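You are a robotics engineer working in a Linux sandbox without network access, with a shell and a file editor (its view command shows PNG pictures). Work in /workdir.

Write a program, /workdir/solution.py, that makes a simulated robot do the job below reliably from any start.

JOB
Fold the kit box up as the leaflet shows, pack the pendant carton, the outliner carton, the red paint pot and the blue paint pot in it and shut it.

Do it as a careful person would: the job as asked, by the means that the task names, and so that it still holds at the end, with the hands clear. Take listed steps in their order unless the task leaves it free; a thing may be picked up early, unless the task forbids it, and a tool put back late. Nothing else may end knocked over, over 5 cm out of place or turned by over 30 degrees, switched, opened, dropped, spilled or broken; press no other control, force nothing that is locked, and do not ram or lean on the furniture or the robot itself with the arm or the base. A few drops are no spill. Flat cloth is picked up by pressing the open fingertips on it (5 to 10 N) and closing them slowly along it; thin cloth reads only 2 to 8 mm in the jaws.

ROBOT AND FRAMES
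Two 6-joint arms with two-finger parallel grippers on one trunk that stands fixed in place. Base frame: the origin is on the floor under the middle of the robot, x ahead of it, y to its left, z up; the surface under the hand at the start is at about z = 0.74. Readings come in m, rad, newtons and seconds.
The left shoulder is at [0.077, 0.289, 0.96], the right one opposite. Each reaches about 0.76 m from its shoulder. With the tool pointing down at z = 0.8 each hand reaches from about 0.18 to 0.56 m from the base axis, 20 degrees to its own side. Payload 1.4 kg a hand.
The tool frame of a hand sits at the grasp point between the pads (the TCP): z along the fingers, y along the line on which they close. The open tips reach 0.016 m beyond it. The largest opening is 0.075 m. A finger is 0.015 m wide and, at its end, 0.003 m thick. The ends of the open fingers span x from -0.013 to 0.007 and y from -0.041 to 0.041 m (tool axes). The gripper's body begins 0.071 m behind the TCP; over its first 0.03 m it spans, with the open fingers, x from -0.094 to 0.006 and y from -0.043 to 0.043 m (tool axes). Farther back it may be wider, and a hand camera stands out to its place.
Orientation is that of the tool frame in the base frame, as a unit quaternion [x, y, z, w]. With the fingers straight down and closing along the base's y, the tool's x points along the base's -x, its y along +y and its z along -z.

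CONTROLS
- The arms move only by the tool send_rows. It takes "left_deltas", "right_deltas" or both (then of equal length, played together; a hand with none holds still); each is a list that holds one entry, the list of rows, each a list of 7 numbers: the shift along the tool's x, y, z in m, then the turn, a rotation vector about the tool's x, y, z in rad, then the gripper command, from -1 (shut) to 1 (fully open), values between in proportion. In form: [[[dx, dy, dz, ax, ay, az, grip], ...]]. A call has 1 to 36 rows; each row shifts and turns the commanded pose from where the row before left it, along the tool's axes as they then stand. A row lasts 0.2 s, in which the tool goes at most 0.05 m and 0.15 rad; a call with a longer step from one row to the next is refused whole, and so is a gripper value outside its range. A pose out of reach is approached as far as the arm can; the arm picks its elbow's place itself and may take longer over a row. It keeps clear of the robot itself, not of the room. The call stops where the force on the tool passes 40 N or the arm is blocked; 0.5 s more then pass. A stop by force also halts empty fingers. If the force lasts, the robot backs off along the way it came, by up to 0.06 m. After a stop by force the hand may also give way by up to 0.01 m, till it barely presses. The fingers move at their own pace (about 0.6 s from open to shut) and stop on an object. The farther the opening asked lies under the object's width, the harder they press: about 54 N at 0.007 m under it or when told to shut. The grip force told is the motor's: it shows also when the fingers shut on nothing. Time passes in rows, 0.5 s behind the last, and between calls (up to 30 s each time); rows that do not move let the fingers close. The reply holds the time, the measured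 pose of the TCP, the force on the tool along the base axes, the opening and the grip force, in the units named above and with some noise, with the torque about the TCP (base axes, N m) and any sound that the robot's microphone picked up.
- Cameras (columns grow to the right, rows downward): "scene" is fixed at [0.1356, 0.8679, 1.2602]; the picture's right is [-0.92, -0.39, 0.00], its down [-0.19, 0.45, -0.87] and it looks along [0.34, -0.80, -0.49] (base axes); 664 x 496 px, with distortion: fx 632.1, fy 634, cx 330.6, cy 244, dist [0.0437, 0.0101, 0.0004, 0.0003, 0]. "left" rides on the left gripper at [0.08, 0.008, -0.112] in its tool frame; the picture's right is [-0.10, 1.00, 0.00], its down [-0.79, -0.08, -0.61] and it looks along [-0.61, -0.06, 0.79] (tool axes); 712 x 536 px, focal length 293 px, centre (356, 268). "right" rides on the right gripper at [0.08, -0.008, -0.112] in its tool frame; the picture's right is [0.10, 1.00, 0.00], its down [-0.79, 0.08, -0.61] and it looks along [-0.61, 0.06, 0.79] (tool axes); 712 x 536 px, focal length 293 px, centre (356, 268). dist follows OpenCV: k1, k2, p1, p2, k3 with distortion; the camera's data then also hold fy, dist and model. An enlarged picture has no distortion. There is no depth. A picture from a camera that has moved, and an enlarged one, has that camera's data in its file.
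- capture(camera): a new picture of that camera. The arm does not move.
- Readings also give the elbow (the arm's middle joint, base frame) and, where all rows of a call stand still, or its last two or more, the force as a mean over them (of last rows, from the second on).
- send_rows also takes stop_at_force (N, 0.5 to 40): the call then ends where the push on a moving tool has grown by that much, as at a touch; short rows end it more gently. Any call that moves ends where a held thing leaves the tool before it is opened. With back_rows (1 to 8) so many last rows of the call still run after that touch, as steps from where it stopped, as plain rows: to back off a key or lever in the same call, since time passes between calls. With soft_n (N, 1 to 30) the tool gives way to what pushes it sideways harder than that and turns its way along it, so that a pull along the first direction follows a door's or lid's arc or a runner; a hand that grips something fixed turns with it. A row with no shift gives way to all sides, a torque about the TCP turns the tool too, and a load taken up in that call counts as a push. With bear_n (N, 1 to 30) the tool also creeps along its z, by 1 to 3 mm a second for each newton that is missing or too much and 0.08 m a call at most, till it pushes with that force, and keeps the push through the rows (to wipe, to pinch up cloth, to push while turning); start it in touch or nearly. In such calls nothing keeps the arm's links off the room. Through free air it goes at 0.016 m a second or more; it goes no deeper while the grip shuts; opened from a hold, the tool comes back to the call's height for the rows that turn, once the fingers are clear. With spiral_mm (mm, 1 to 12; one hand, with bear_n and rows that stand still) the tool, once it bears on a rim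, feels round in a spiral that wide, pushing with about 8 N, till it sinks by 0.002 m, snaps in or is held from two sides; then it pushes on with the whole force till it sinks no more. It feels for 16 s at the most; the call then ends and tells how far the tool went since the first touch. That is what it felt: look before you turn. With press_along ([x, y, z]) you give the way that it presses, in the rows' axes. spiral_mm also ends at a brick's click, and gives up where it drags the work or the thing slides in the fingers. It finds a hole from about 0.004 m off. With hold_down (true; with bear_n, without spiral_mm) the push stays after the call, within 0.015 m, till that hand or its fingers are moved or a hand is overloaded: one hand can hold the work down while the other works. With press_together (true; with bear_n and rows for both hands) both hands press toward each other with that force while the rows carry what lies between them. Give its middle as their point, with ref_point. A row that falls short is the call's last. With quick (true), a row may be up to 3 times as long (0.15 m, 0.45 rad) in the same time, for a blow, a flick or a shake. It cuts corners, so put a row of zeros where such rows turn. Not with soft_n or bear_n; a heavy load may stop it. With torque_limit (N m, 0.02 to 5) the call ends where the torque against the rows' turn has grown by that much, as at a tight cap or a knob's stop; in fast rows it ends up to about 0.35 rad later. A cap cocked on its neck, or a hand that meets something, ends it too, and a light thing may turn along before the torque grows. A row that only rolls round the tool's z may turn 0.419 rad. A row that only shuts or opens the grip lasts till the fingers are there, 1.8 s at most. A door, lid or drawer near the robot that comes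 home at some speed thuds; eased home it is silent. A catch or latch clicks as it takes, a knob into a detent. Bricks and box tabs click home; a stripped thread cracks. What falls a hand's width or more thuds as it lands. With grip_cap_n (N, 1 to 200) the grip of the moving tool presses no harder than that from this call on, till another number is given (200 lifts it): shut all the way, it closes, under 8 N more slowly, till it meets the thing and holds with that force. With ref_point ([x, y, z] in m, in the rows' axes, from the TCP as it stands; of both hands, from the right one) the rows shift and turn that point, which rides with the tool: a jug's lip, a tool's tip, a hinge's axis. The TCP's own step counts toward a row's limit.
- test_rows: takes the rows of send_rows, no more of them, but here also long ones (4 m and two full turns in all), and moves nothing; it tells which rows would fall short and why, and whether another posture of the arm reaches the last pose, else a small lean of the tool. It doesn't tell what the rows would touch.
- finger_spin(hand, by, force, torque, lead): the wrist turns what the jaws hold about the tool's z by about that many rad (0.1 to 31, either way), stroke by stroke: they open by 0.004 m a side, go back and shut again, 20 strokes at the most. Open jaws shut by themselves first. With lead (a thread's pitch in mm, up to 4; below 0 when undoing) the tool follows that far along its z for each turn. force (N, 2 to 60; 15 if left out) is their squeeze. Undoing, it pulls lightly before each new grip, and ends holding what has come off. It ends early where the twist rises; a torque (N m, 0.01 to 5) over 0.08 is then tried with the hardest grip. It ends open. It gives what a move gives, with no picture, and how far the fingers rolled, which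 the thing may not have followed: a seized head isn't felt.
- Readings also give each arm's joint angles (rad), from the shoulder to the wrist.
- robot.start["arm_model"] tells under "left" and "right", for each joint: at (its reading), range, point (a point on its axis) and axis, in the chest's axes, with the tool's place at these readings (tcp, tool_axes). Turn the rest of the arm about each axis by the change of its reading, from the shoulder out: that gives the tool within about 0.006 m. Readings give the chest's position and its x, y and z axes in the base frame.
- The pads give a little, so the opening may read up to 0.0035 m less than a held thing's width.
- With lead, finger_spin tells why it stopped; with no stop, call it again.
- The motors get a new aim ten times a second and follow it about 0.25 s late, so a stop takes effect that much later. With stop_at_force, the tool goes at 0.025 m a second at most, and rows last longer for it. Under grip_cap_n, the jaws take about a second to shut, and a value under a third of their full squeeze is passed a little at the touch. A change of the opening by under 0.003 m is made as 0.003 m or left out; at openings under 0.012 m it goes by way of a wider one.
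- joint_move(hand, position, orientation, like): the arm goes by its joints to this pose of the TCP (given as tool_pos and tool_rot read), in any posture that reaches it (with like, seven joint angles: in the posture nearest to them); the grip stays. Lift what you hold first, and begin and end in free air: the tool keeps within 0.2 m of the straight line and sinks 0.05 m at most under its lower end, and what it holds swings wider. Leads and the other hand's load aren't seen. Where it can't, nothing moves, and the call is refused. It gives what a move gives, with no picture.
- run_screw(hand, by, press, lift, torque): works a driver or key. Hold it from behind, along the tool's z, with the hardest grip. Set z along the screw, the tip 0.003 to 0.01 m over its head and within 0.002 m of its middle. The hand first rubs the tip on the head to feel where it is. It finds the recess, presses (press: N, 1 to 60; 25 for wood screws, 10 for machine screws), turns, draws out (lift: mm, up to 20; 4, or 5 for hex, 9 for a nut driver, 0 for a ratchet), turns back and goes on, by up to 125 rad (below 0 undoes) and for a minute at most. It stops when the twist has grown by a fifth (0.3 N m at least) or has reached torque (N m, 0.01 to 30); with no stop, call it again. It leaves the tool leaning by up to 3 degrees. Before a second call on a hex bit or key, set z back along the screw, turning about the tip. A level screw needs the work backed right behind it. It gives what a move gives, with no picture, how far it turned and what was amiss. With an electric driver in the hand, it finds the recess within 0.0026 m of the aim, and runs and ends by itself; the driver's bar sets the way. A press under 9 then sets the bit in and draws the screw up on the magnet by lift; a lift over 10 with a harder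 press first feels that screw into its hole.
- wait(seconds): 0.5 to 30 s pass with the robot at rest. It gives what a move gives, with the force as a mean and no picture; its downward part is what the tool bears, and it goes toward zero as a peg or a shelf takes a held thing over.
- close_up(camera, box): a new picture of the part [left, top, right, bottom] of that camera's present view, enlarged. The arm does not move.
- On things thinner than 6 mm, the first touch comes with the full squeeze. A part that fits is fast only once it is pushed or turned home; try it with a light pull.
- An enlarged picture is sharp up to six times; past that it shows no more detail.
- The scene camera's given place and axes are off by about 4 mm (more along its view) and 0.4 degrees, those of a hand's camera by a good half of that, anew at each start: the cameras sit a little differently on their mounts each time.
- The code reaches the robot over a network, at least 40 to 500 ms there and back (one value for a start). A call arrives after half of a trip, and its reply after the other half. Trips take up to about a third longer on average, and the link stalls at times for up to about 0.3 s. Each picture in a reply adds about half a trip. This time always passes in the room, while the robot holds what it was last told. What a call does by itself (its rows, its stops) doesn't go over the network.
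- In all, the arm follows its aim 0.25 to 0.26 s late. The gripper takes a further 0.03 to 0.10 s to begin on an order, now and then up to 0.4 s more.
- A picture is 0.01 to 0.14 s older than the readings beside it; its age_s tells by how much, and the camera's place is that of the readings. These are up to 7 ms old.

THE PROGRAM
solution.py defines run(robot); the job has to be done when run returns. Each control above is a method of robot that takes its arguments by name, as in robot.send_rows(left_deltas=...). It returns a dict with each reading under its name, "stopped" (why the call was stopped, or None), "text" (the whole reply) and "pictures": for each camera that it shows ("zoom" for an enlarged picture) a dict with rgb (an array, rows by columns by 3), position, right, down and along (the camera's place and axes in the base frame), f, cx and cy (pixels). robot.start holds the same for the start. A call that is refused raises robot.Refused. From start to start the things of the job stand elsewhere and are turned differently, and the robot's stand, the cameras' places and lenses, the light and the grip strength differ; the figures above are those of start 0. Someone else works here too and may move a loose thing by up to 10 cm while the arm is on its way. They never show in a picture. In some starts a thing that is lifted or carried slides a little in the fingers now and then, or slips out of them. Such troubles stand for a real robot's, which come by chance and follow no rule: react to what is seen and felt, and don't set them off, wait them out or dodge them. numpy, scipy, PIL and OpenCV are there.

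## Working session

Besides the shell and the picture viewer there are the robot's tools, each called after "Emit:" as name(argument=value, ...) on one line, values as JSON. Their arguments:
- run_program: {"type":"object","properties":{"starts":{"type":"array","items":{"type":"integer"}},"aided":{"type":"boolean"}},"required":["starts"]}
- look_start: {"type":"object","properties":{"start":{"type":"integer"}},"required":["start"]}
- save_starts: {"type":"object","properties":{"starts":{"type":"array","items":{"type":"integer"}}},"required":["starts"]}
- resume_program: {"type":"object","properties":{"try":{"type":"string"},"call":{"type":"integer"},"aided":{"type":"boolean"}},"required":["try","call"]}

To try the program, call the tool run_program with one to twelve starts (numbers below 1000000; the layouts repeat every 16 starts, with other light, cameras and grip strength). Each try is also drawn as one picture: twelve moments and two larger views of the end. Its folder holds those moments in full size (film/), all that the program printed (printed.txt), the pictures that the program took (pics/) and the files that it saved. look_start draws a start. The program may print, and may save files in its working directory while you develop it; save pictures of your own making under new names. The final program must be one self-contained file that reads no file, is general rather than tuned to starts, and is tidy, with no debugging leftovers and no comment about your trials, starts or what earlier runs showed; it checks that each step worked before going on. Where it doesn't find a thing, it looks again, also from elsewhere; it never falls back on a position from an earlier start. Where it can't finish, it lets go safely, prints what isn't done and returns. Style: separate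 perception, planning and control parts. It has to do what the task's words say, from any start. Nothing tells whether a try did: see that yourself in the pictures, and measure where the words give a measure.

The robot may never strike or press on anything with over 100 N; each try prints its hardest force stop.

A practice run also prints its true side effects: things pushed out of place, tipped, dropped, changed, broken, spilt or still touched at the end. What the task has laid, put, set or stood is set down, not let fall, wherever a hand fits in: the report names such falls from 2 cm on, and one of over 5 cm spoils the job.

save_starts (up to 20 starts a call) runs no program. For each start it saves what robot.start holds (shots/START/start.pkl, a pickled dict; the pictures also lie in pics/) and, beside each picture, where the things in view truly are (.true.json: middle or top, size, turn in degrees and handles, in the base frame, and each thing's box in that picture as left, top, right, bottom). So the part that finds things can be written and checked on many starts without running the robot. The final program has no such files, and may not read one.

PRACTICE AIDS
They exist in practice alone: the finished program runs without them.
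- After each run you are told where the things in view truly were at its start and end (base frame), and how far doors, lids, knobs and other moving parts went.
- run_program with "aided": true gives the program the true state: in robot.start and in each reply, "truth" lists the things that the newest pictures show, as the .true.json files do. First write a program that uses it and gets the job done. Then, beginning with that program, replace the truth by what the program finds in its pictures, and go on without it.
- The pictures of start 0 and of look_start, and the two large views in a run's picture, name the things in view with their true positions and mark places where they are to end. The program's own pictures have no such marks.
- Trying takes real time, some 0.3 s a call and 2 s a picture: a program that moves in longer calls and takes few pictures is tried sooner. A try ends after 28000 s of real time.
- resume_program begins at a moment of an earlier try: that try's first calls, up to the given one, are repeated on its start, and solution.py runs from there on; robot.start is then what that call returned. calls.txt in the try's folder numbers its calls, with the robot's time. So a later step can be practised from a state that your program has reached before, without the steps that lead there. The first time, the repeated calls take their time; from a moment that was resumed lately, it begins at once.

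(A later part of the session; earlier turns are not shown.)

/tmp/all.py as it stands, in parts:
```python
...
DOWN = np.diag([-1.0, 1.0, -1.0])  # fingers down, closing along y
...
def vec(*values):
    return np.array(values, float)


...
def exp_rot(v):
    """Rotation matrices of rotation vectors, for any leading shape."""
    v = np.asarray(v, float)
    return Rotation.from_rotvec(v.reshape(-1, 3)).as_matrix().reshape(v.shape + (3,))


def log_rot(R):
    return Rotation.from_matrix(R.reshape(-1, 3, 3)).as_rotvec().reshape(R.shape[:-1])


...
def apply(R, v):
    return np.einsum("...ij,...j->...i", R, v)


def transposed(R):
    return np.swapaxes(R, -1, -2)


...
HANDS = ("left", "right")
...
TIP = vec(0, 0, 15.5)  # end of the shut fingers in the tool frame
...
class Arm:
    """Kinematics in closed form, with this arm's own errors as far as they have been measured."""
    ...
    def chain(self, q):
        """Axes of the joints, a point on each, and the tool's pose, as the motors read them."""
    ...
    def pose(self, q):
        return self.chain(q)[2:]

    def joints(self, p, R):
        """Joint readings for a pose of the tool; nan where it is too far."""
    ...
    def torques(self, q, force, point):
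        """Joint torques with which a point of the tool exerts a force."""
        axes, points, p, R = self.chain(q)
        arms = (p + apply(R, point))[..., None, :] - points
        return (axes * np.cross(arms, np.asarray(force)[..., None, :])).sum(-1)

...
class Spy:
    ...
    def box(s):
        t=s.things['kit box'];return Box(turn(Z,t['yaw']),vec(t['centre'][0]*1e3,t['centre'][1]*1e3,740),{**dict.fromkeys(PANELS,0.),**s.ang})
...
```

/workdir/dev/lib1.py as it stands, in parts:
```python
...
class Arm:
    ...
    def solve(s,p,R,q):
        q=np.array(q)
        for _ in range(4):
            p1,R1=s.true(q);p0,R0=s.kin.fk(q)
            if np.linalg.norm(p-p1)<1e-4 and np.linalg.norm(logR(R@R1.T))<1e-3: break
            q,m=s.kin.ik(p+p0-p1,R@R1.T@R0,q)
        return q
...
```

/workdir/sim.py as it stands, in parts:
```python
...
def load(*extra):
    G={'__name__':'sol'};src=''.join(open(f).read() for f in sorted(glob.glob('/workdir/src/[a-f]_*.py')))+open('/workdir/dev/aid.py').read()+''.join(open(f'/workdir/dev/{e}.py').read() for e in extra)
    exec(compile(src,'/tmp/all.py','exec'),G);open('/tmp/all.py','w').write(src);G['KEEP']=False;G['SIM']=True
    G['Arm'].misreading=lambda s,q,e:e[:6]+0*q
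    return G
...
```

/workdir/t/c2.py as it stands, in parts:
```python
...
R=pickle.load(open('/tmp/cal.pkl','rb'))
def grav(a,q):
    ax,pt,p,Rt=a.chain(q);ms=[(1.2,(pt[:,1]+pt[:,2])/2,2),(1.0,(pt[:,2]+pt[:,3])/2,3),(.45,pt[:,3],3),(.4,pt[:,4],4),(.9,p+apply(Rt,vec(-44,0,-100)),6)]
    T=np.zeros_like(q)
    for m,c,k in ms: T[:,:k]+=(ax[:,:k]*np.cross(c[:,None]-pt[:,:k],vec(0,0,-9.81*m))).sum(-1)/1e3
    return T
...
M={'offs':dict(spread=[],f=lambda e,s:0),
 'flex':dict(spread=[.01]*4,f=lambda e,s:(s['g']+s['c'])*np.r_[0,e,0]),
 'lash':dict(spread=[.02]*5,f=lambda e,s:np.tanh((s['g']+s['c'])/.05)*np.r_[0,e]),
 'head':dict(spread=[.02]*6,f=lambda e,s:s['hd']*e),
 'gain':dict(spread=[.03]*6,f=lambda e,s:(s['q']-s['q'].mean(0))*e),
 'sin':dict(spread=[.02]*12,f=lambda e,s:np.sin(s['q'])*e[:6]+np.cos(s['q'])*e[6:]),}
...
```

View /workdir/start0/pics/000_scene.png

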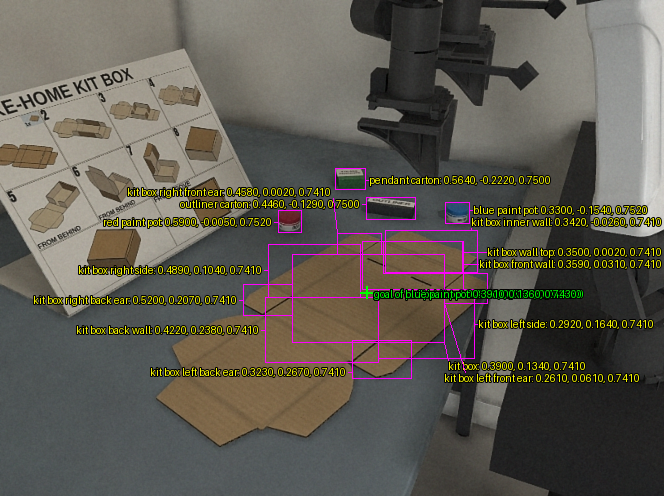

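```bash
cd /workdir/t && ls /tmp/cal.pkl && cat > c3.py <<'E'
from c2 import *
def fit2(run,model,use=lambda o:o['tag'] in('free','cal','hover','near'),base=(15,15,15,.02,.02,.02),verb=True):
    st,O=R[run];O=[o for o in O if use(o)];As={h:Arm(h,st) for h in HANDS};x0=O[0]['pose'];B=box(*x0,{});out={}
    for h in HANDS:
        L=[o for o in O if o['h']==h];q=np.array([o['q'] for o in L]);F=np.array([o['force'] for o in L]);a=As[h]
        s=dict(L=L,q=q,g=grav(a,q),c=-a.torques(q,F,TIP)/1e3,hd=np.array([o['heading'] for o in L]),Rc=np.array([o['Rc'] for o in L]),tc=np.array([o['tc'] for o in L]),W=np.array([np.linalg.cholesky(np.linalg.inv(np.linalg.inv(o['H'])*.5**2*4+np.diag([1e-6]*3+[.1]*3))).T for o in L]))
        spread=np.r_[np.radians([3]*6),[2]*3,[.005]*3,base,model['spread']];M0=a.MOUNT*a.mirror
        def res(x,full=False):
            e=x*spread;p,Rt=a.pose(s['q']+e[:6]+model['f'](e[18:],s));Q=exp_rot(e[15:18]);p=(p-M0)@Q.T+M0+e[12:15];Rt=Q@Rt;C=Rt@exp_rot(e[9:12])@a.lens_turn;pc=p+apply(Rt,a.lens+e[6:9])
            Rc=transposed(C)@B.R;tc=apply(transposed(C),B.origin-pc);dR=Rc@transposed(s['Rc']);d=np.c_[log_rot(dR),tc-apply(dR,s['tc'])]
            if full:
                tipc=(exp_rot(e[9:12])@a.lens_turn).T@(TIP-a.lens-e[6:9]);return e,apply(B.R@transposed(s['Rc']),tipc-s['tc'])+B.origin-(p+apply(Rt,TIP)),np.degrees(d[:,:3])
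            return np.r_[x,apply(s['W'],d).ravel()]
        r=least_squares(res,np.zeros(len(spread)),loss='soft_l1');e,t,rr=res(r.x,True);out[h]=(s,e,t,rr)
        if verb: print(' ',run[4:],h[0],'%.0f'%r.cost,np.degrees(e[:6]),e[6:9],'base',e[12:15],np.degrees(e[15:18]),np.degrees(e[18:]),'tip',t.std(0),'rot',rr.std(0))
    return out
M['hf']=dict(spread=[.02]*6+[.01]*4,f=lambda e,s:s['hd']*e[:6]+(s['g']+s['c'])*np.r_[0,e[6:],0])
if __name__=='__main__':
    for k in('offs','hf'):
        print(k)
        for run in R: fit2(run,M[k])
E
python3 c3.py
```

```text
/tmp/cal.pkl
offs
  start2 l 345 [0.37 1.08 0.61 4.15 0.53 1.87] [ 1.28 -0.82 -7.51] base [20.55 -1.17 -6.71] [ 0.06 -1.22 -0.05] [] tip [1.68 1.38 0.91] rot [0.33 0.38 0.27]
  start2 r 328 [-0.2   0.73  0.53  2.02  0.25  1.9 ] [ 1.92  0.71 -2.25] base [ 8.88  1.84 -4.03] [ 0.18 -0.5  -0.03] [] tip [1.38 2.07 1.07] rot [0.3  0.31 0.27]
  start18 l 320 [0.5  0.77 0.94 4.   0.45 2.17] [-3.69  1.18 -2.62] base [21.67  0.   -7.3 ] [ 0.07 -1.21 -0.07] [] tip [1.64 1.62 0.99] rot [0.38 0.34 0.33]
  start18 r 291 [-0.24  0.5   0.48  2.1   0.12  1.94] [-1.45 -0.17  1.49] base [ 8.99  2.46 -4.49] [-0.05 -0.46 -0.03] [] tip [1.35 1.36 1.17] rot [0.33 0.24 0.26]
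  start25 l 321 [ 0.27  0.95  0.57  0.62  2.08 -2.99] [-0.93 -0.4  -2.16] base [ 4.61 -8.33 -4.89] [-0.13 -1.13 -0.04] [] tip [1.45 1.75 0.85] rot [0.31 0.32 0.25]
  start25 r 327 [ 0.05  1.56  0.85 -2.37 -0.61 -1.13] [-1.04  0.06 -3.17] base [-3.17 -0.04  0.26] [-0.01 -1.26  0.01] [] tip [1.36 1.86 1.36] rot [0.29 0.31 0.29]
hf
  start2 l 208 [ 0.34 -0.15  0.37  4.66  0.43  1.79] [ 0.98 -0.55 -4.23] base [20.73 -1.28 -6.81] [-0.   -1.25 -0.05] [-0.14 -0.1   0.01 -0.1  -0.12 -0.14  0.09  0.02  0.51  0.72] tip [1.33 0.95 1.04] rot [0.21 0.28 0.19]
  start2 r 217 [-0.27 -0.27 -0.15  2.51  0.08  1.82] [ 1.52  0.75 -0.54] base [ 8.41  1.94 -6.4 ] [ 0.12 -0.68 -0.04] [-0.15 -0.03  0.01 -0.07 -0.09 -0.09  0.06  0.11  0.32  0.5 ] tip [1.07 1.52 1.01] rot [0.27 0.25 0.21]
  start18 l 175 [ 0.48 -0.04  0.36  4.39  0.44  2.13] [-3.72  1.65  0.97] base [21.71 -0.21 -5.71] [ 0.04 -1.18 -0.07] [-0.14 -0.08 -0.   -0.11 -0.16 -0.08  0.07  0.07  0.51  0.74] tip [1.22 1.29 1.03] rot [0.31 0.28 0.19]
  start18 r 190 [-0.33 -0.72  0.07  2.51 -0.02  1.86] [-1.98 -0.1   3.51] base [ 8.78  2.83 -6.15] [-0.17 -0.54 -0.05] [-0.13 -0.05 -0.01 -0.07 -0.07 -0.04  0.06  0.08  0.3   0.52] tip [1.05 1.09 1.14] rot [0.33 0.22 0.21]
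  start25 l 185 [ 0.23  0.2  -0.05  1.01  1.99 -3.05] [-1.37 -0.38  0.92] base [ 3.88 -8.32 -3.87] [-0.09 -1.1  -0.03] [-0.18 -0.04  0.   -0.05 -0.09 -0.08  0.05  0.08  0.43  0.71] tip [1.09 1.34 0.89] rot [0.22 0.27 0.15]
  start25 r 250 [-0.01  0.37  0.19 -2.03 -0.71 -1.18] [-1.54  0.28 -1.23] base [-3.25  0.59 -1.44] [-0.23 -1.19 -0.  ] [-0.12  0.04  0.06  0.01 -0.11 -0.02  0.03  0.17  0.29  0.02] tip [1.12 1.57 1.35] rot [0.26 0.32 0.27]
```

```bash
cd /workdir/t && cat > c4.py <<'E'
from c3 import *
for run in R:
    o=fit2(run,M['offs'],verb=False);st=R[run][0]
    for h in HANDS:
        s,e,t,rr=o[h];a=Arm(h,st);M0=a.MOUNT*a.mirror
        def err(q):
            p0,R0=a.pose(q);p,Rt=a.pose(q+e[:6]);Q=exp_rot(e[15:18]);return (p-M0)@Q.T+M0+e[12:15]-p0
        sg=1 if h=='left' else -1
        print(run,h,'start',err(a.start_joints),'work',[err(a.joints(vec(x,sg*y,z),DOWN)) for x,y,z in((400,100,760),(300,300,800),(400,300,900))],'mean',err(s['q']).mean(0),err(s['q']).std(0))
# pressing data
for run in R:
    o=fit2(run,M['offs'],verb=False);st,O=R[run];B=box(*O[0]['pose'],{})
    for h in HANDS:
        s,e,t,rr=o[h];a=Arm(h,st);M0=a.MOUNT*a.mirror;Q=exp_rot(e[15:18]);tipc=(exp_rot(e[9:12])@a.lens_turn).T@(TIP-a.lens-e[6:9]);last=None
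        if run!='043_start25' and h=='right' or run=='043_start18': continue
        for k in O:
            if k['h']!=h or k['tag'] in('free','cal'): continue
            p,Rt=a.pose(k['q']+e[:6]);p=(p-M0)@Q.T+M0+e[12:15];Rt=Q@Rt;C=Rt@exp_rot(e[9:12])@a.lens_turn
            true=B.R@k['Rc'].T@(tipc-k['tc'])+B.origin;Ct=B.R@k['Rc'].T;dq=np.linalg.solve(np.vstack([np.cross(a.chain(k['q'])[0],p+Rt@TIP-a.chain(k['q'])[1]).T,a.chain(k['q'])[0].T]),np.r_[true-p-Rt@TIP,log_rot(Ct@C.T)])
            print(h[0],'%5s'%k['tag'],'tip',true.round(1),'true-model',(true-p-Rt@TIP).round(1),'rot',np.degrees(log_rot(Ct@C.T)).round(1),'dq',np.degrees(dq).round(1),'tq',(a.torques(k['q'],k['force'],TIP)/1e3).round(1))
E
python3 c4.py
```

```text
043_start2 left start [ 7.11 12.47 -9.36] work [array([ 1.9 ,  8.19, -5.21]), array([-0.73, -2.52, -3.31]), array([ 0.27, -3.38, -3.73])] mean [ 4.27 10.98 -9.59] [3.22 4.64 5.6 ]
043_start2 right start [-1.7   4.84 -5.58] work [array([-1.09, -4.7 , -5.26]), array([-4.01,  2.2 , -4.2 ]), array([-2.54,  1.48, -5.18])] mean [ 1.27 -6.88 -7.66] [2.12 1.97 2.39]
043_start18 left start [ 6.84 13.28 -9.36] work [array([ 2.08,  8.32, -4.95]), array([-0.43, -2.32, -3.68]), array([ 0.68, -3.46, -3.91])] mean [ 4.15 11.53 -8.94] [3.08 4.96 5.46]
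043_start18 right start [-1.57  2.1  -4.4 ] work [array([-0.43, -4.45, -5.07]), array([-3.35,  2.36, -3.82]), array([-2.31,  1.96, -4.41])] mean [ 1.39 -6.38 -7.32] [2.01 1.97 2.37]
043_start25 left start [ 4.23  0.85 -8.03] work [array([ 1.84,  1.54, -5.7 ]), array([-1.48, -1.63, -4.53]), array([-0.65, -1.95, -4.83])] mean [ 3.64 -0.01 -6.18] [2.73 1.63 2.6 ]
043_start25 right start [ 2.35  2.11 -5.65] work [array([-0.74,  0.4 , -6.4 ]), array([-0.21,  1.1 , -4.27]), array([ 2.02,  1.23, -5.73])] mean [-0.62  1.52 -6.96] [0.95 1.03 1.53]
l hover tip [415.2  72.9 782.4] true-model [-1.2  0.   0.2] rot [ 0.4 -0.1  0.1] dq [ 0.3 -0.   0.   0.2  0.5  0.3] tq [0. 0. 0. 0. 0. 0.]
l  near tip [415.   73.6 747.8] true-model [-1.5  1.7  1.7] rot [ 0.1 -0.1 -0.1] dq [-0.  -0.6  0.7 -0.1  0.1 -0.2] tq [0. 0. 0. 0. 0. 0.]
l     2 tip [417.3  72.2 740.6] true-model [-1.2  0.8  0.2] rot [ 0.  -0.1 -0.1] dq [ 0.  -0.4  0.6 -0.4  0.1 -0.1] tq [ 0.   3.7  2.1  0.2 -0.   0. ]
l     9 tip [417.2  72.2 740.8] true-model [0.3 0.8 1.8] rot [-0.1 -0.4 -0.1] dq [-0.  -0.6  0.6 -0.4  0.2 -0.2] tq [ 0.   3.7  2.1  0.2 -0.   0. ]
l    16 tip [417.3  72.1 740.4] true-model [2.  0.6 3.2] rot [-0.2 -0.7 -0.1] dq [-0.1 -0.7  0.5 -0.5  0.2 -0.3] tq [ 0.   3.7  2.   0.2 -0.   0. ]
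l    24 tip [417.2  72.1 740.4] true-model [3.  0.8 5.1] rot [-0.1 -1.  -0.1] dq [-0.1 -1.   0.6 -0.5  0.5 -0.2] tq [ 0.   3.7  2.   0.2 -0.   0. ]
l hover tip [292.3  36.2 779.6] true-model [-1.2 -0.1 -0.1] rot [0.1 0.2 0.2] dq [ 0.1  0.  -0.1  0.2 -0.1  0.3] tq [0. 0. 0. 0. 0. 0.]
l  near tip [292.8  37.2 745.6] true-model [-1.8 -0.2  1.1] rot [-0.1  0.   0.1] dq [ 0.2 -0.4  0.3 -0.  -0.   0.3] tq [0. 0. 0. 0. 0. 0.]
l     2 tip [295.   38.5 740.4] true-model [-0.4  0.6 -0.2] rot [-0.2 -0.1  0.4] dq [-0.1 -0.2  0.5 -0.5  0.   0.3] tq [ 0.   0.7  0.4  0.   0.  -0. ]
l     9 tip [294.2  38.9 740.6] true-model [ 0.6 -0.   0.9] rot [-0.2 -0.1  0.4] dq [-0.1 -0.2  0.1 -0.2  0.1  0.3] tq [ 0.   0.7  0.4  0.   0.  -0. ]
l    16 tip [293.9  39.4 739.8] true-model [1.7 0.  1.8] rot [-0.3 -0.4  0.4] dq [-0.1 -0.4  0.2 -0.3  0.2  0.3] tq [ 0.   5.4  3.2  0.2  0.  -0. ]
l    24 tip [293.9  39.3 739.7] true-model [ 3.3 -0.6  2.9] rot [-0.4 -0.7  0.5] dq [-0.2 -0.6  0.2 -0.4  0.3  0.3] tq [ 0.   5.4  3.1  0.2  0.  -0. ]
l hover tip [355.2  25.6 783.6] true-model [-0.   0.3 -0.4] rot [-0.5  0.1 -0.7] dq [-0.2 -0.2  0.4 -0.4 -0.5 -0.8] tq [0. 0. 0. 0. 0. 0.]
l  near tip [353.4  26.2 745.1] true-model [-0.  -0.1 -0. ] rot [-0.1  0.2 -0.2] dq [-0.1  0.1 -0.2  0.2 -0.2 -0.2] tq [0. 0. 0. 0. 0. 0.]
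l     2 tip [355.8  25.2 738.1] true-model [ 0.2 -0.7 -1.4] rot [-0.4  0.1 -0.3] dq [-0.1  0.1  0.2 -0.5 -0.4 -0.4] tq [ 0.   0.8  0.4 -0.   0.1 -0. ]
l     9 tip [356.2  26.3 738.2] true-model [ 0.  -0.1 -0. ] rot [-0.4  0.2 -0.3] dq [-0.1 -0.1  0.1 -0.2 -0.4 -0.4] tq [ 0.   3.5  1.8 -0.1  0.3 -0. ]
l    16 tip [356.2  26.2 738.1] true-model [ 1.1 -0.6  1.4] rot [-0.5  0.  -0.2] dq [-0.2 -0.2  0.  -0.1 -0.4 -0.4] tq [ 0.   6.2  3.1 -0.2  0.5 -0. ]
l    24 tip [356.2  26.1 738.1] true-model [ 1.5 -0.7  2.8] rot [-0.5 -0.1 -0.2] dq [-0.2 -0.4  0.1 -0.1 -0.4 -0.3] tq [ 0.   9.3  4.7 -0.4  0.7 -0.1]
l hover tip [328.8  47.7 778.2] true-model [-0.8  0.5 -1.3] rot [0.  0.2 0.4] dq [-0.   0.1  0.2 -0.2 -0.1  0.4] tq [0. 0. 0. 0. 0. 0.]
l  near tip [327.5  48.1 745.7] true-model [-0.1 -0.   0.5] rot [-0.1  0.1  0.3] dq [-0.  -0.1 -0.   0.  -0.1  0.2] tq [0. 0. 0. 0. 0. 0.]
l     2 tip [329.   46.5 740.1] true-model [-0.1 -1.1 -0.4] rot [-0.3 -0.1  0.2] dq [ 0.1 -0.1  0.2 -0.5 -0.1  0.3] tq [0.  0.7 0.4 0.  0.  0. ]
l     9 tip [326.3  49.  740.1] true-model [ 0.6 -0.9  0.3] rot [-0.3 -0.3  0.2] dq [ 0.  -0.2  0.2 -0.5  0.   0.2] tq [0.  5.7 3.3 0.2 0.1 0. ]
l    16 tip [326.4  48.9 739.8] true-model [ 2.3 -1.8  1.7] rot [-0.4 -0.6  0.2] dq [ 0.  -0.3  0.  -0.5  0.1  0.2] tq [0.  5.7 3.2 0.2 0.1 0. ]
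l    24 tip [326.3  49.1 739.6] true-model [ 3.4 -1.3  2.7] rot [-0.4 -0.8  0.3] dq [-0.1 -0.5  0.1 -0.5  0.3  0.2] tq [0.  5.6 3.2 0.2 0.1 0. ]
l hover tip [414.8  84.6 785.1] true-model [-1.8  1.2  0.3] rot [ 0.2  0.3 -0.1] dq [ 0.  -0.2  0.2  0.3  0.  -0.1] tq [0. 0. 0. 0. 0. 0.]
l  near tip [413.8  84.8 749.3] true-model [-1.5  0.5  1.3] rot [-0.2 -0.1 -0.3] dq [ 0.  -0.5  0.7 -0.2 -0.1 -0.3] tq [0. 0. 0. 0. 0. 0.]
l     2 tip [416.7  82.4 740.2] true-model [-1.5  0.9  0.3] rot [-0.1  0.  -0.3] dq [-0.1 -0.4  0.7 -0.3 -0.2 -0.3] tq [0. 0. 0. 0. 0. 0.]
l     9 tip [416.4  82.3 740.2] true-model [-0.8  0.6  1.6] rot [-0.2 -0.1 -0.2] dq [-0.1 -0.5  0.5 -0.1 -0.2 -0.3] tq [0. 0. 0. 0. 0. 0.]
l    16 tip [416.4  82.3 740. ] true-model [-0.5  0.5  2.3] rot [-0.2 -0.2 -0.2] dq [-0.1 -0.7  0.6 -0.2 -0.1 -0.3] tq [0. 0. 0. 0. 0. 0.]
l    24 tip [416.5  82.3 739.7] true-model [-0.   0.1  3.5] rot [-0.3 -0.3 -0.2] dq [-0.1 -0.8  0.5 -0.1 -0.1 -0.3] tq [0. 0. 0. 0. 0. 0.]
l hover tip [295.4  54.  783.4] true-model [-0.5  3.2  0.3] rot [-0.3  0.3 -0. ] dq [-0.5 -0.5  0.7 -0.1 -0.5 -0.5] tq [0. 0. 0. 0. 0. 0.]
l  near tip [295.3  54.7 750.6] true-model [0.1 2.6 1.5] rot [-0.3  0.3  0.1] dq [-0.5 -0.5  0.5  0.1 -0.5 -0.4] tq [0. 0. 0. 0. 0. 0.]
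l     2 tip [295.5  54.3 740. ] true-model [-1.6  1.1  0.5] rot [-0.2  0.3 -0.2] dq [-0.1 -0.3  0.5 -0.  -0.3 -0.2] tq [0. 0. 0. 0. 0. 0.]
l     9 tip [295.3  54.6 740. ] true-model [-1.3  1.3  1.2] rot [-0.3  0.2 -0.1] dq [-0.2 -0.5  0.5 -0.  -0.4 -0.3] tq [0. 0. 0. 0. 0. 0.]
l    16 tip [295.3  54.6 739.6] true-model [-1.1  0.5  1.7] rot [-0.4  0.1 -0.1] dq [-0.1 -0.6  0.5 -0.  -0.4 -0.2] tq [ 0.   5.1  2.8 -0.1  0.1 -0. ]
l    24 tip [295.4  54.6 739.5] true-model [-0.8  0.2  2.7] rot [-0.5  0.1 -0.1] dq [-0.1 -0.7  0.5  0.  -0.4 -0.2] tq [ 0.   5.1  2.8 -0.1  0.1 -0. ]
l hover tip [352.8  39.9 786.3] true-model [-0.2  0.3 -0.2] rot [-0.3  0.1 -0.5] dq [-0.1 -0.1  0.2 -0.2 -0.4 -0.6] tq [0. 0. 0. 0. 0. 0.]
l  near tip [352.9  41.5 747.6] true-model [ 0.2  0.6 -0.4] rot [-0.3  0.  -0.5] dq [-0.2 -0.1  0.3 -0.3 -0.3 -0.6] tq [0. 0. 0. 0. 0. 0.]
l     2 tip [355.2  40.7 737.4] true-model [ 0.2 -0.2 -1.1] rot [-0.4  0.1 -0.4] dq [-0.1  0.1  0.1 -0.3 -0.4 -0.6] tq [ 0.   0.7  0.4 -0.1  0.1 -0. ]
l     9 tip [355.3  40.9 737.3] true-model [-0.4 -0.1 -0.1] rot [-0.5  0.2 -0.4] dq [-0.1 -0.   0.2 -0.2 -0.5 -0.6] tq [ 0.   3.3  1.6 -0.3  0.3 -0. ]
l    16 tip [355.3  41.  737.2] true-model [-0.2 -0.4  0.8] rot [-0.6  0.2 -0.4] dq [-0.2 -0.2  0.2 -0.2 -0.6 -0.6] tq [ 0.   5.9  2.8 -0.5  0.5 -0. ]
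l    24 tip [355.3  41.  737.2] true-model [-0.3 -0.9  2. ] rot [-0.7  0.2 -0.4] dq [-0.1 -0.3  0.2 -0.1 -0.7 -0.5] tq [ 0.   8.9  4.3 -0.7  0.8 -0. ]
l hover tip [397.8  18.6 784.6] true-model [-0.2  2.3 -0.5] rot [0.3 0.2 0.4] dq [-0.1 -0.1  0.1  0.2  0.3  0.2] tq [0. 0. 0. 0. 0. 0.]
l  near tip [396.9  19.3 749.1] true-model [0.2 1.8 0.6] rot [0.2 0.1 0.4] dq [-0.1 -0.2  0.1  0.3  0.2  0.2] tq [0. 0. 0. 0. 0. 0.]
l     2 tip [399.   17.4 741.7] true-model [0.3 1.9 0.1] rot [0.2 0.1 0.5] dq [-0.1 -0.1  0.1  0.1  0.3  0.3] tq [ 0.   0.8  0.5  0.1  0.1 -0. ]
l     9 tip [398.9  17.4 741.6] true-model [0.9 0.6 1.7] rot [-0.1 -0.1  0.5] dq [-0.1 -0.3  0.1  0.   0.1  0.4] tq [ 0.   3.8  2.3  0.6  0.2 -0.1]
l    16 tip [398.9  17.5 741.5] true-model [ 2.6 -1.4  3.4] rot [-0.5 -0.4  0.5] dq [-0.1 -0.4 -0.  -0.3  0.   0.4] tq [ 0.   6.6  4.   1.1  0.4 -0.1]
l    24 tip [399.1  17.6 741.4] true-model [ 5.7 -3.6  6.2] rot [-0.9 -0.9  0.5] dq [-0.2 -0.6 -0.4 -0.4 -0.1  0.4] tq [ 0.   9.9  5.9  1.5  0.6 -0.1]
l hover tip [326.8  61.3 787. ] true-model [ 0.3 -0.6  0.6] rot [0.  0.  0.2] dq [ 0.1  0.1 -0.3  0.2  0.   0.3] tq [0. 0. 0. 0. 0. 0.]
l  near tip [327.   60.4 750.2] true-model [-0.2 -0.7  0.7] rot [0.1 0.1 0.2] dq [ 0.1  0.  -0.3  0.3  0.   0.3] tq [0. 0. 0. 0. 0. 0.]
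l     2 tip [327.1  60.  739.7] true-model [-0.2 -0.6 -0. ] rot [ 0.  -0.   0.2] dq [ 0.1  0.  -0.1 -0.   0.   0.3] tq [ 0.   3.   1.6 -0.   0.1 -0. ]
l     9 tip [327.3  59.9 739.6] true-model [ 0.3 -1.   0.9] rot [-0.  -0.1  0.2] dq [ 0.1 -0.1 -0.2  0.1  0.   0.3] tq [ 0.   8.   4.4 -0.1  0.2 -0. ]
l    16 tip [327.3  59.9 739.5] true-model [ 0.8 -1.5  1.8] rot [-0.1 -0.1  0.2] dq [ 0.1 -0.2 -0.2  0.1 -0.   0.4] tq [ 0.   8.   4.3 -0.1  0.2 -0. ]
l    24 tip [327.3  59.9 739.4] true-model [ 1.8 -2.4  3.2] rot [-0.3 -0.3  0.3] dq [ 0.1 -0.4 -0.3  0.1 -0.   0.4] tq [ 0.   8.   4.3 -0.1  0.2 -0. ]
r hover tip [416.6 -33.2 786.4] true-model [-1.6 -1.2  1.6] rot [ 0.2 -0.9  0. ] dq [ 0.2 -1.4  2.2 -1.6  0.4  0.1] tq [0. 0. 0. 0. 0. 0.]
r  near tip [414.5 -34.4 749. ] true-model [-0.9 -0.7  2.6] rot [ 0.1 -1.  -0. ] dq [ 0.2 -1.3  1.9 -1.4  0.6  0.2] tq [0. 0. 0. 0. 0. 0.]
r     2 tip [417.8 -34.6 741.7] true-model [-0.5 -1.4  2.5] rot [ 0.  -1.   0.1] dq [ 0.2 -1.4  2.  -1.5  0.6  0. ] tq [0. 0. 0. 0. 0. 0.]
r     9 tip [417.9 -34.6 741.4] true-model [ 0.3 -1.1  2.9] rot [ 0.1 -1.1  0.1] dq [ 0.1 -1.3  1.8 -1.5  0.6  0. ] tq [0. 0. 0. 0. 0. 0.]
r    16 tip [417.9 -34.5 741.2] true-model [ 1.1 -0.7  3.4] rot [ 0.2 -1.2 -0. ] dq [ 0.1 -1.3  1.7 -1.5  0.6  0.1] tq [ 0.   3.8  2.  -0.  -0.1 -0. ]
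r    24 tip [418.  -34.6 741.1] true-model [ 1.8 -0.7  4.6] rot [ 0.2 -1.4 -0.1] dq [ 0.1 -1.5  1.6 -1.4  0.7  0.1] tq [ 0.   6.8  3.5 -0.  -0.1 -0. ]
r hover tip [293.6 -13.4 786.5] true-model [ 1.3 -4.8  2. ] rot [0.1 0.8 0.3] dq [-0.9 -0.4  0.2  0.8 -0.8 -1.1] tq [0. 0. 0. 0. 0. 0.]
r  near tip [293.  -13.5 749.6] true-model [ 0.9 -4.   2. ] rot [0.3 0.4 0.2] dq [-0.7 -0.7  0.6  0.2 -0.6 -0.9] tq [0. 0. 0. 0. 0. 0.]
r     2 tip [296.6 -13.6 741.1] true-model [ 1.6 -4.4  1.2] rot [0.2 0.4 0.1] dq [-0.8 -0.5  0.5  0.2 -0.6 -0.8] tq [0. 0. 0. 0. 0. 0.]
r     9 tip [296.6 -13.5 740.9] true-model [ 2.1 -4.2  1.8] rot [0.2 0.3 0. ] dq [-0.8 -0.6  0.5  0.1 -0.5 -0.8] tq [ 0.   3.2  1.7 -0.1 -0.  -0. ]
r    16 tip [296.6 -13.4 740.8] true-model [ 2.7 -3.9  2.4] rot [0.3 0.3 0. ] dq [-0.9 -0.6  0.4  0.2 -0.5 -0.8] tq [ 0.   3.2  1.7 -0.1 -0.  -0. ]
r    24 tip [296.6 -13.3 740.7] true-model [ 3.  -3.7  3. ] rot [ 0.4  0.1 -0. ] dq [-0.9 -0.8  0.5  0.1 -0.5 -0.8] tq [ 0.   5.6  3.  -0.1 -0.  -0. ]
r hover tip [353.4   5.6 784.9] true-model [0.6 0.8 0. ] rot [ 0.1  0.2 -0. ] dq [-0.1  0.4 -0.7  0.4 -0.2 -0. ] tq [0. 0. 0. 0. 0. 0.]
r  near tip [351.7   3.8 745.7] true-model [ 0.9  1.1 -0. ] rot [-0.2  0.2 -0.2] dq [-0.   0.6 -1.1  0.8 -0.   0.2] tq [0. 0. 0. 0. 0. 0.]
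r     2 tip [352.7   4.8 738. ] true-model [ 0.7  2.  -0.3] rot [-0.1  0.3 -0.4] dq [ 0.1  0.7 -1.2  0.8 -0.1  0.4] tq [ 0.   0.8  0.4 -0.1  0.1  0. ]
r     9 tip [352.8   4.7 737.9] true-model [0.8 2.  0.4] rot [-0.   0.3 -0.3] dq [ 0.   0.6 -1.2  0.9 -0.2  0.3] tq [ 0.   3.6  1.7 -0.3  0.3  0. ]
r    16 tip [352.8   4.7 737.9] true-model [0.9 1.9 1.2] rot [ 0.1  0.3 -0.4] dq [-0.   0.4 -1.1  0.8 -0.3  0.3] tq [ 0.   6.4  3.  -0.5  0.5  0. ]
r    24 tip [352.8   4.8 737.9] true-model [1.3 2.2 2.4] rot [ 0.2  0.3 -0.4] dq [-0.1  0.3 -1.2  1.  -0.3  0.3] tq [ 0.   9.6  4.5 -0.8  0.7  0. ]
r hover tip [399.8  30.6 786.3] true-model [ 4.1 -1.9 -1.7] rot [-0.1  0.3  0.1] dq [-0.6  0.7 -0.9  0.5 -0.4 -0.6] tq [0. 0. 0. 0. 0. 0.]
r  near tip [396.7  27.5 749. ] true-model [ 3.5 -3.2  0.6] rot [-0.1  0.1 -0.1] dq [-0.6  0.1 -0.4  0.5 -0.2 -0.5] tq [0. 0. 0. 0. 0. 0.]
r     2 tip [399.9  30.3 741.4] true-model [ 3.2 -2.7  0. ] rot [-0.1  0.2  0. ] dq [-0.5  0.2 -0.5  0.6 -0.2 -0.5] tq [0. 0. 0. 0. 0. 0.]
r     9 tip [399.8  30.2 741.3] true-model [ 3.7 -1.3  1.5] rot [ 0.2  0.1 -0. ] dq [-0.5  0.1 -0.6  0.5 -0.4 -0.4] tq [ 0.   4.1  2.4  0.6  0.1 -0. ]
r    16 tip [399.8  30.2 741.2] true-model [5.4 0.3 2.8] rot [ 0.6 -0.2 -0.1] dq [-0.6  0.  -0.6  0.  -0.5 -0.4] tq [ 0.   7.2  4.2  1.   0.3 -0.1]
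r    24 tip [399.9  30.3 741.1] true-model [7.9 2.2 5.1] rot [ 1.1 -0.5 -0.2] dq [-0.7 -0.1 -0.8 -0.2 -0.6 -0.3] tq [ 0.  10.7  6.3  1.5  0.4 -0.1]
r hover tip [329.5 -18.3 788. ] true-model [2.  0.2 0.9] rot [ 0.1  0.3 -0.2] dq [-0.3  0.3 -0.8  0.6 -0.2 -0.1] tq [0. 0. 0. 0. 0. 0.]
r  near tip [327.9 -18.  749.8] true-model [1.1 0.2 0.6] rot [ 0.1  0.3 -0.2] dq [-0.2  0.2 -0.5  0.4 -0.3 -0. ] tq [0. 0. 0. 0. 0. 0.]
r     2 tip [328.4 -17.  740. ] true-model [ 0.5  0.6 -0.2] rot [ 0.1  0.2 -0. ] dq [-0.1  0.2 -0.4  0.2 -0.2 -0.1] tq [ 0.   0.7  0.4 -0.   0.  -0. ]
r     9 tip [328.  -16.8 739.9] true-model [0.7 0.9 0.6] rot [ 0.2  0.2 -0.1] dq [-0.1  0.1 -0.3  0.2 -0.3 -0. ] tq [ 0.   0.7  0.4 -0.   0.  -0. ]
r    16 tip [327.9 -16.9 739.6] true-model [0.9 1.2 0.9] rot [ 0.3  0.1 -0.1] dq [-0.1  0.  -0.3  0.1 -0.3  0. ] tq [ 0.   0.7  0.4 -0.   0.  -0. ]
r    24 tip [328.  -16.9 739.5] true-model [1.5 1.4 1.8] rot [ 0.4  0.1 -0.2] dq [-0.2 -0.1 -0.4  0.2 -0.3  0. ] tq [ 0.   5.9  3.1 -0.2  0.  -0. ]
```

```bash
cd /workdir && for r in 027 028 039 040 041 042; do for d in runs/${r}_*; do echo $d $(ls $d/pics/*.png | wc -l) $(ls $d/pics/*left*.png 2>/dev/null| wc -l) $(ls $d/pics/*right*.png 2>/dev/null| wc -l); done; done; cat v.sh mont.py; ls runs/040_start9/pics/*left*.png | head -50 | xargs -n1 basename | tr '\n' ' '
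```

```text
runs/027_start9 84 19 15
runs/028_start9 49 0 0
runs/039_start9 10 0 1
runs/040_start9 51 36 0
runs/041_start9 81 25 0
runs/042_start2 32 13 6
runs/042_start9 32 13 6
#!/bin/bash
# v.sh cols width first [count] : montage of the newest run's pictures
d=${RUN:-$(ls -d runs/* | tail -1)}
python3 mont.py $1 $2 $(ls $d/pics/*${PAT}*.png | tail -n +$3 | head -n ${4:-99})
import sys,glob
from PIL import Image, ImageDraw
def mont(files,cols,w,out='/tmp/m.png'):
    ims=[Image.open(f).convert('RGB') for f in files]
    h=int(w*0.75)
    rows=(len(ims)+cols-1)//cols
    M=Image.new('RGB',(w*cols,h*rows))
    for i,im in enumerate(ims):
        im=im.resize((w,h),Image.LANCZOS)
        ImageDraw.Draw(im).text((3,3),'/'.join(files[i].split('/')[-1:]),fill=(255,255,0))
        M.paste(im,((i%cols)*w,(i//cols)*h))
    M.save(out)
if __name__=='__main__':
    mont(sys.argv[3:],int(sys.argv[1]),int(sys.argv[2]))
487_left.png 489_left.png 491_left.png 493_left.png 496_left.png 508_left.png 510_left.png 512_left.png 514_left.png 516_left.png 518_left.png 520_left.png 561_left.png 563_left.png 565_left.png 567_left.png 569_left.png 571_left.png 573_left.png 586_left.png 588_left.png 590_left.png 592_left.png 595_left.png 597_left.png 599_left.png 601_left.png 603_left.png 606_left.png 617_left.png 619_left.png 621_left.png 623_left.png 625_left.png 627_left.png 629_left.png 
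```

```bash
cd /workdir && python3 mont.py 2 712 runs/040_start9/pics/487_left.png runs/040_start9/pics/586_left.png $(ls runs/039_start9/pics/*right.png) $(ls runs/027_start9/pics/*right.png | tail -1)
```

```text
(no output)
```

View /tmp/m.png

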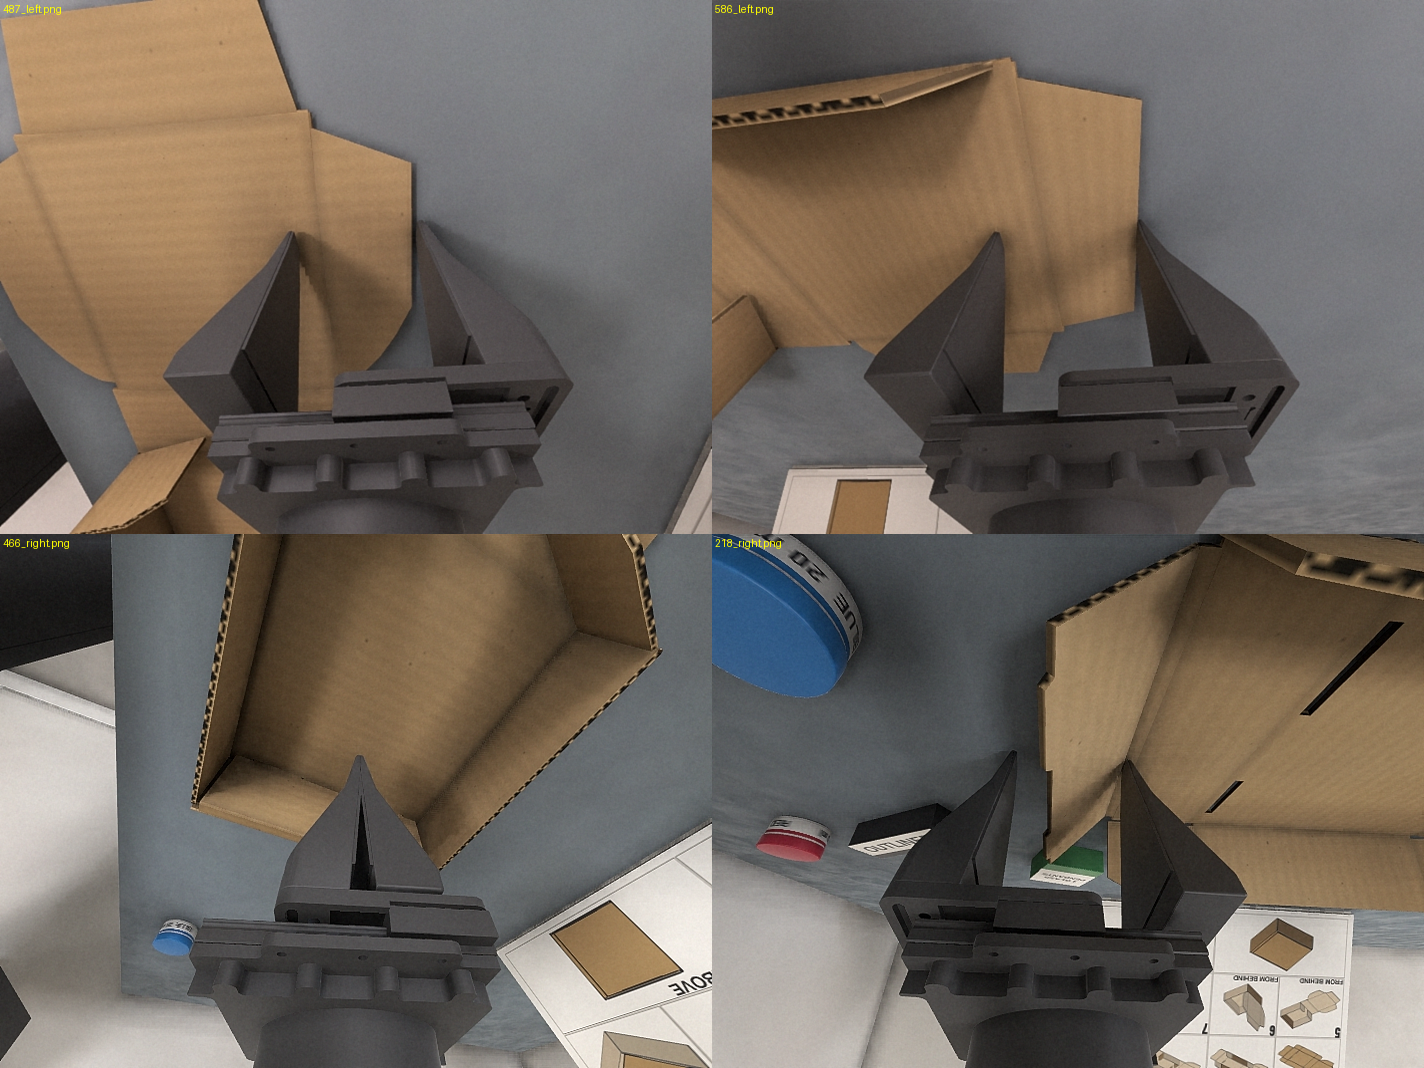

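```bash
cd /workdir && mkdir -p bak/s44 && cp src/* bak/s44/
python3 - <<'E'
import json,glob,numpy as np
S={}
for s in range(16):
    L={}
    for f in glob.glob(f'/workdir/shots/{s}/pics/*.true.json'):
        j=json.load(open(f));j=j if isinstance(j,list) else j.get('things',j)
        for t in j: L[t['name']]=t;S.setdefault(t['name'],set()).add(tuple(np.round(t.get('size',[0]),3)))
    print(s,' | '.join('%s %s %s'%(n[:4],np.int32(np.array(L[n]['centre'][:2])*1e3),L[n].get('yaw')) for n in ('pendant carton','outliner carton','red paint pot','blue paint pot') if n in L))
for n,v in S.items():
    if not n.startswith('kit box '): print(n,v if len(v)<4 else len(v))
E
python3 mont.py 4 400 shots/{0,1,2,3,4,5,6,7,8,9,10,11,12,13,14,15}/pics/000_scene.png
```

```text
0 pend [ 564 -222] -150.0 | outl [ 446 -129] -173.0 | red  [590  -5] 13.0 | blue [ 330 -154] -10.0
1 pend [ 312 -241] 121.0 | outl [ 489 -314] 147.0 | red  [ 315 -370] -9.0 | blue [ 598 -253] -165.0
2 pend [ 511 -253] -118.0 | outl [ 425 -324] 69.0 | red  [ 300 -248] 129.0 | blue [ 240 -404] -111.0
3 pend [ 465 -229] 135.0 | outl [ 503 -137] 15.0 | red  [ 488 -309] -92.0 | blue [ 640 -234] -90.0
4 pend [490   3] 132.0 | outl [ 422 -104] 100.0 | red  [ 301 -139] -104.0 | blue [ 543 -153] 22.0
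5 pend [ 624 -257] 83.0 | outl [ 482 -213] 164.0 | red  [315 -49] -123.0 | blue [ 298 -151] -107.0
6 pend [ 592 -243] -132.0 | outl [ 389 -195] -139.0 | red  [ 241 -331] 29.0 | blue [ 491 -184] -90.0
7 pend [ 467 -142] -23.0 | outl [ 403 -282] -3.0 | red  [269  54] 173.0 | blue [ 321 -140] -171.0
8 pend [ 544 -275] 136.0 | outl [ 332 -347] 82.0 | red  [ 407 -347] -13.0 | blue [ 471 -435] -120.0
9 pend [ 513 -124] -108.0 | outl [ 460 -248] 120.0 | red  [ 482 -340] 46.0 | blue [ 301 -224] -71.0
10 pend [501  17] -64.0 | outl [375 -13] -2.0 | red  [557 269] -132.0 | blue [252  17] 84.0
11 pend [583 -75] -94.0 | outl [337  26] 131.0 | red  [662 -46] 57.0 | blue [ 471 -167] -46.0
12 pend [ 377 -260] 34.0 | outl [ 569 -236] -131.0 | red  [ 358 -175] -16.0 | blue [ 285 -202] -153.0
13 pend [ 617 -298] -176.0 | outl [ 444 -366] 154.0 | red  [ 590 -379] -123.0 | blue [ 356 -256] -105.0
14 pend [ 319 -325] 14.0 | outl [ 483 -174] 30.0 | red  [ 240 -160] -21.0 | blue [ 243 -253] -8.0
15 pend [ 368 -182] -115.0 | outl [ 358 -311] -156.0 | red  [ 659 -175] -70.0 | blue [ 579 -286] 83.0
kit box {(np.float64(0.153), np.float64(0.163), np.float64(0.003))}
pendant carton {(np.float64(0.052), np.float64(0.052), np.float64(0.02))}
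outliner carton {(np.float64(0.085), np.float64(0.028), np.float64(0.02))}
red paint pot {(np.float64(0.039), np.float64(0.039), np.float64(0.024))}
blue paint pot {(np.float64(0.039), np.float64(0.039), np.float64(0.024))}
```

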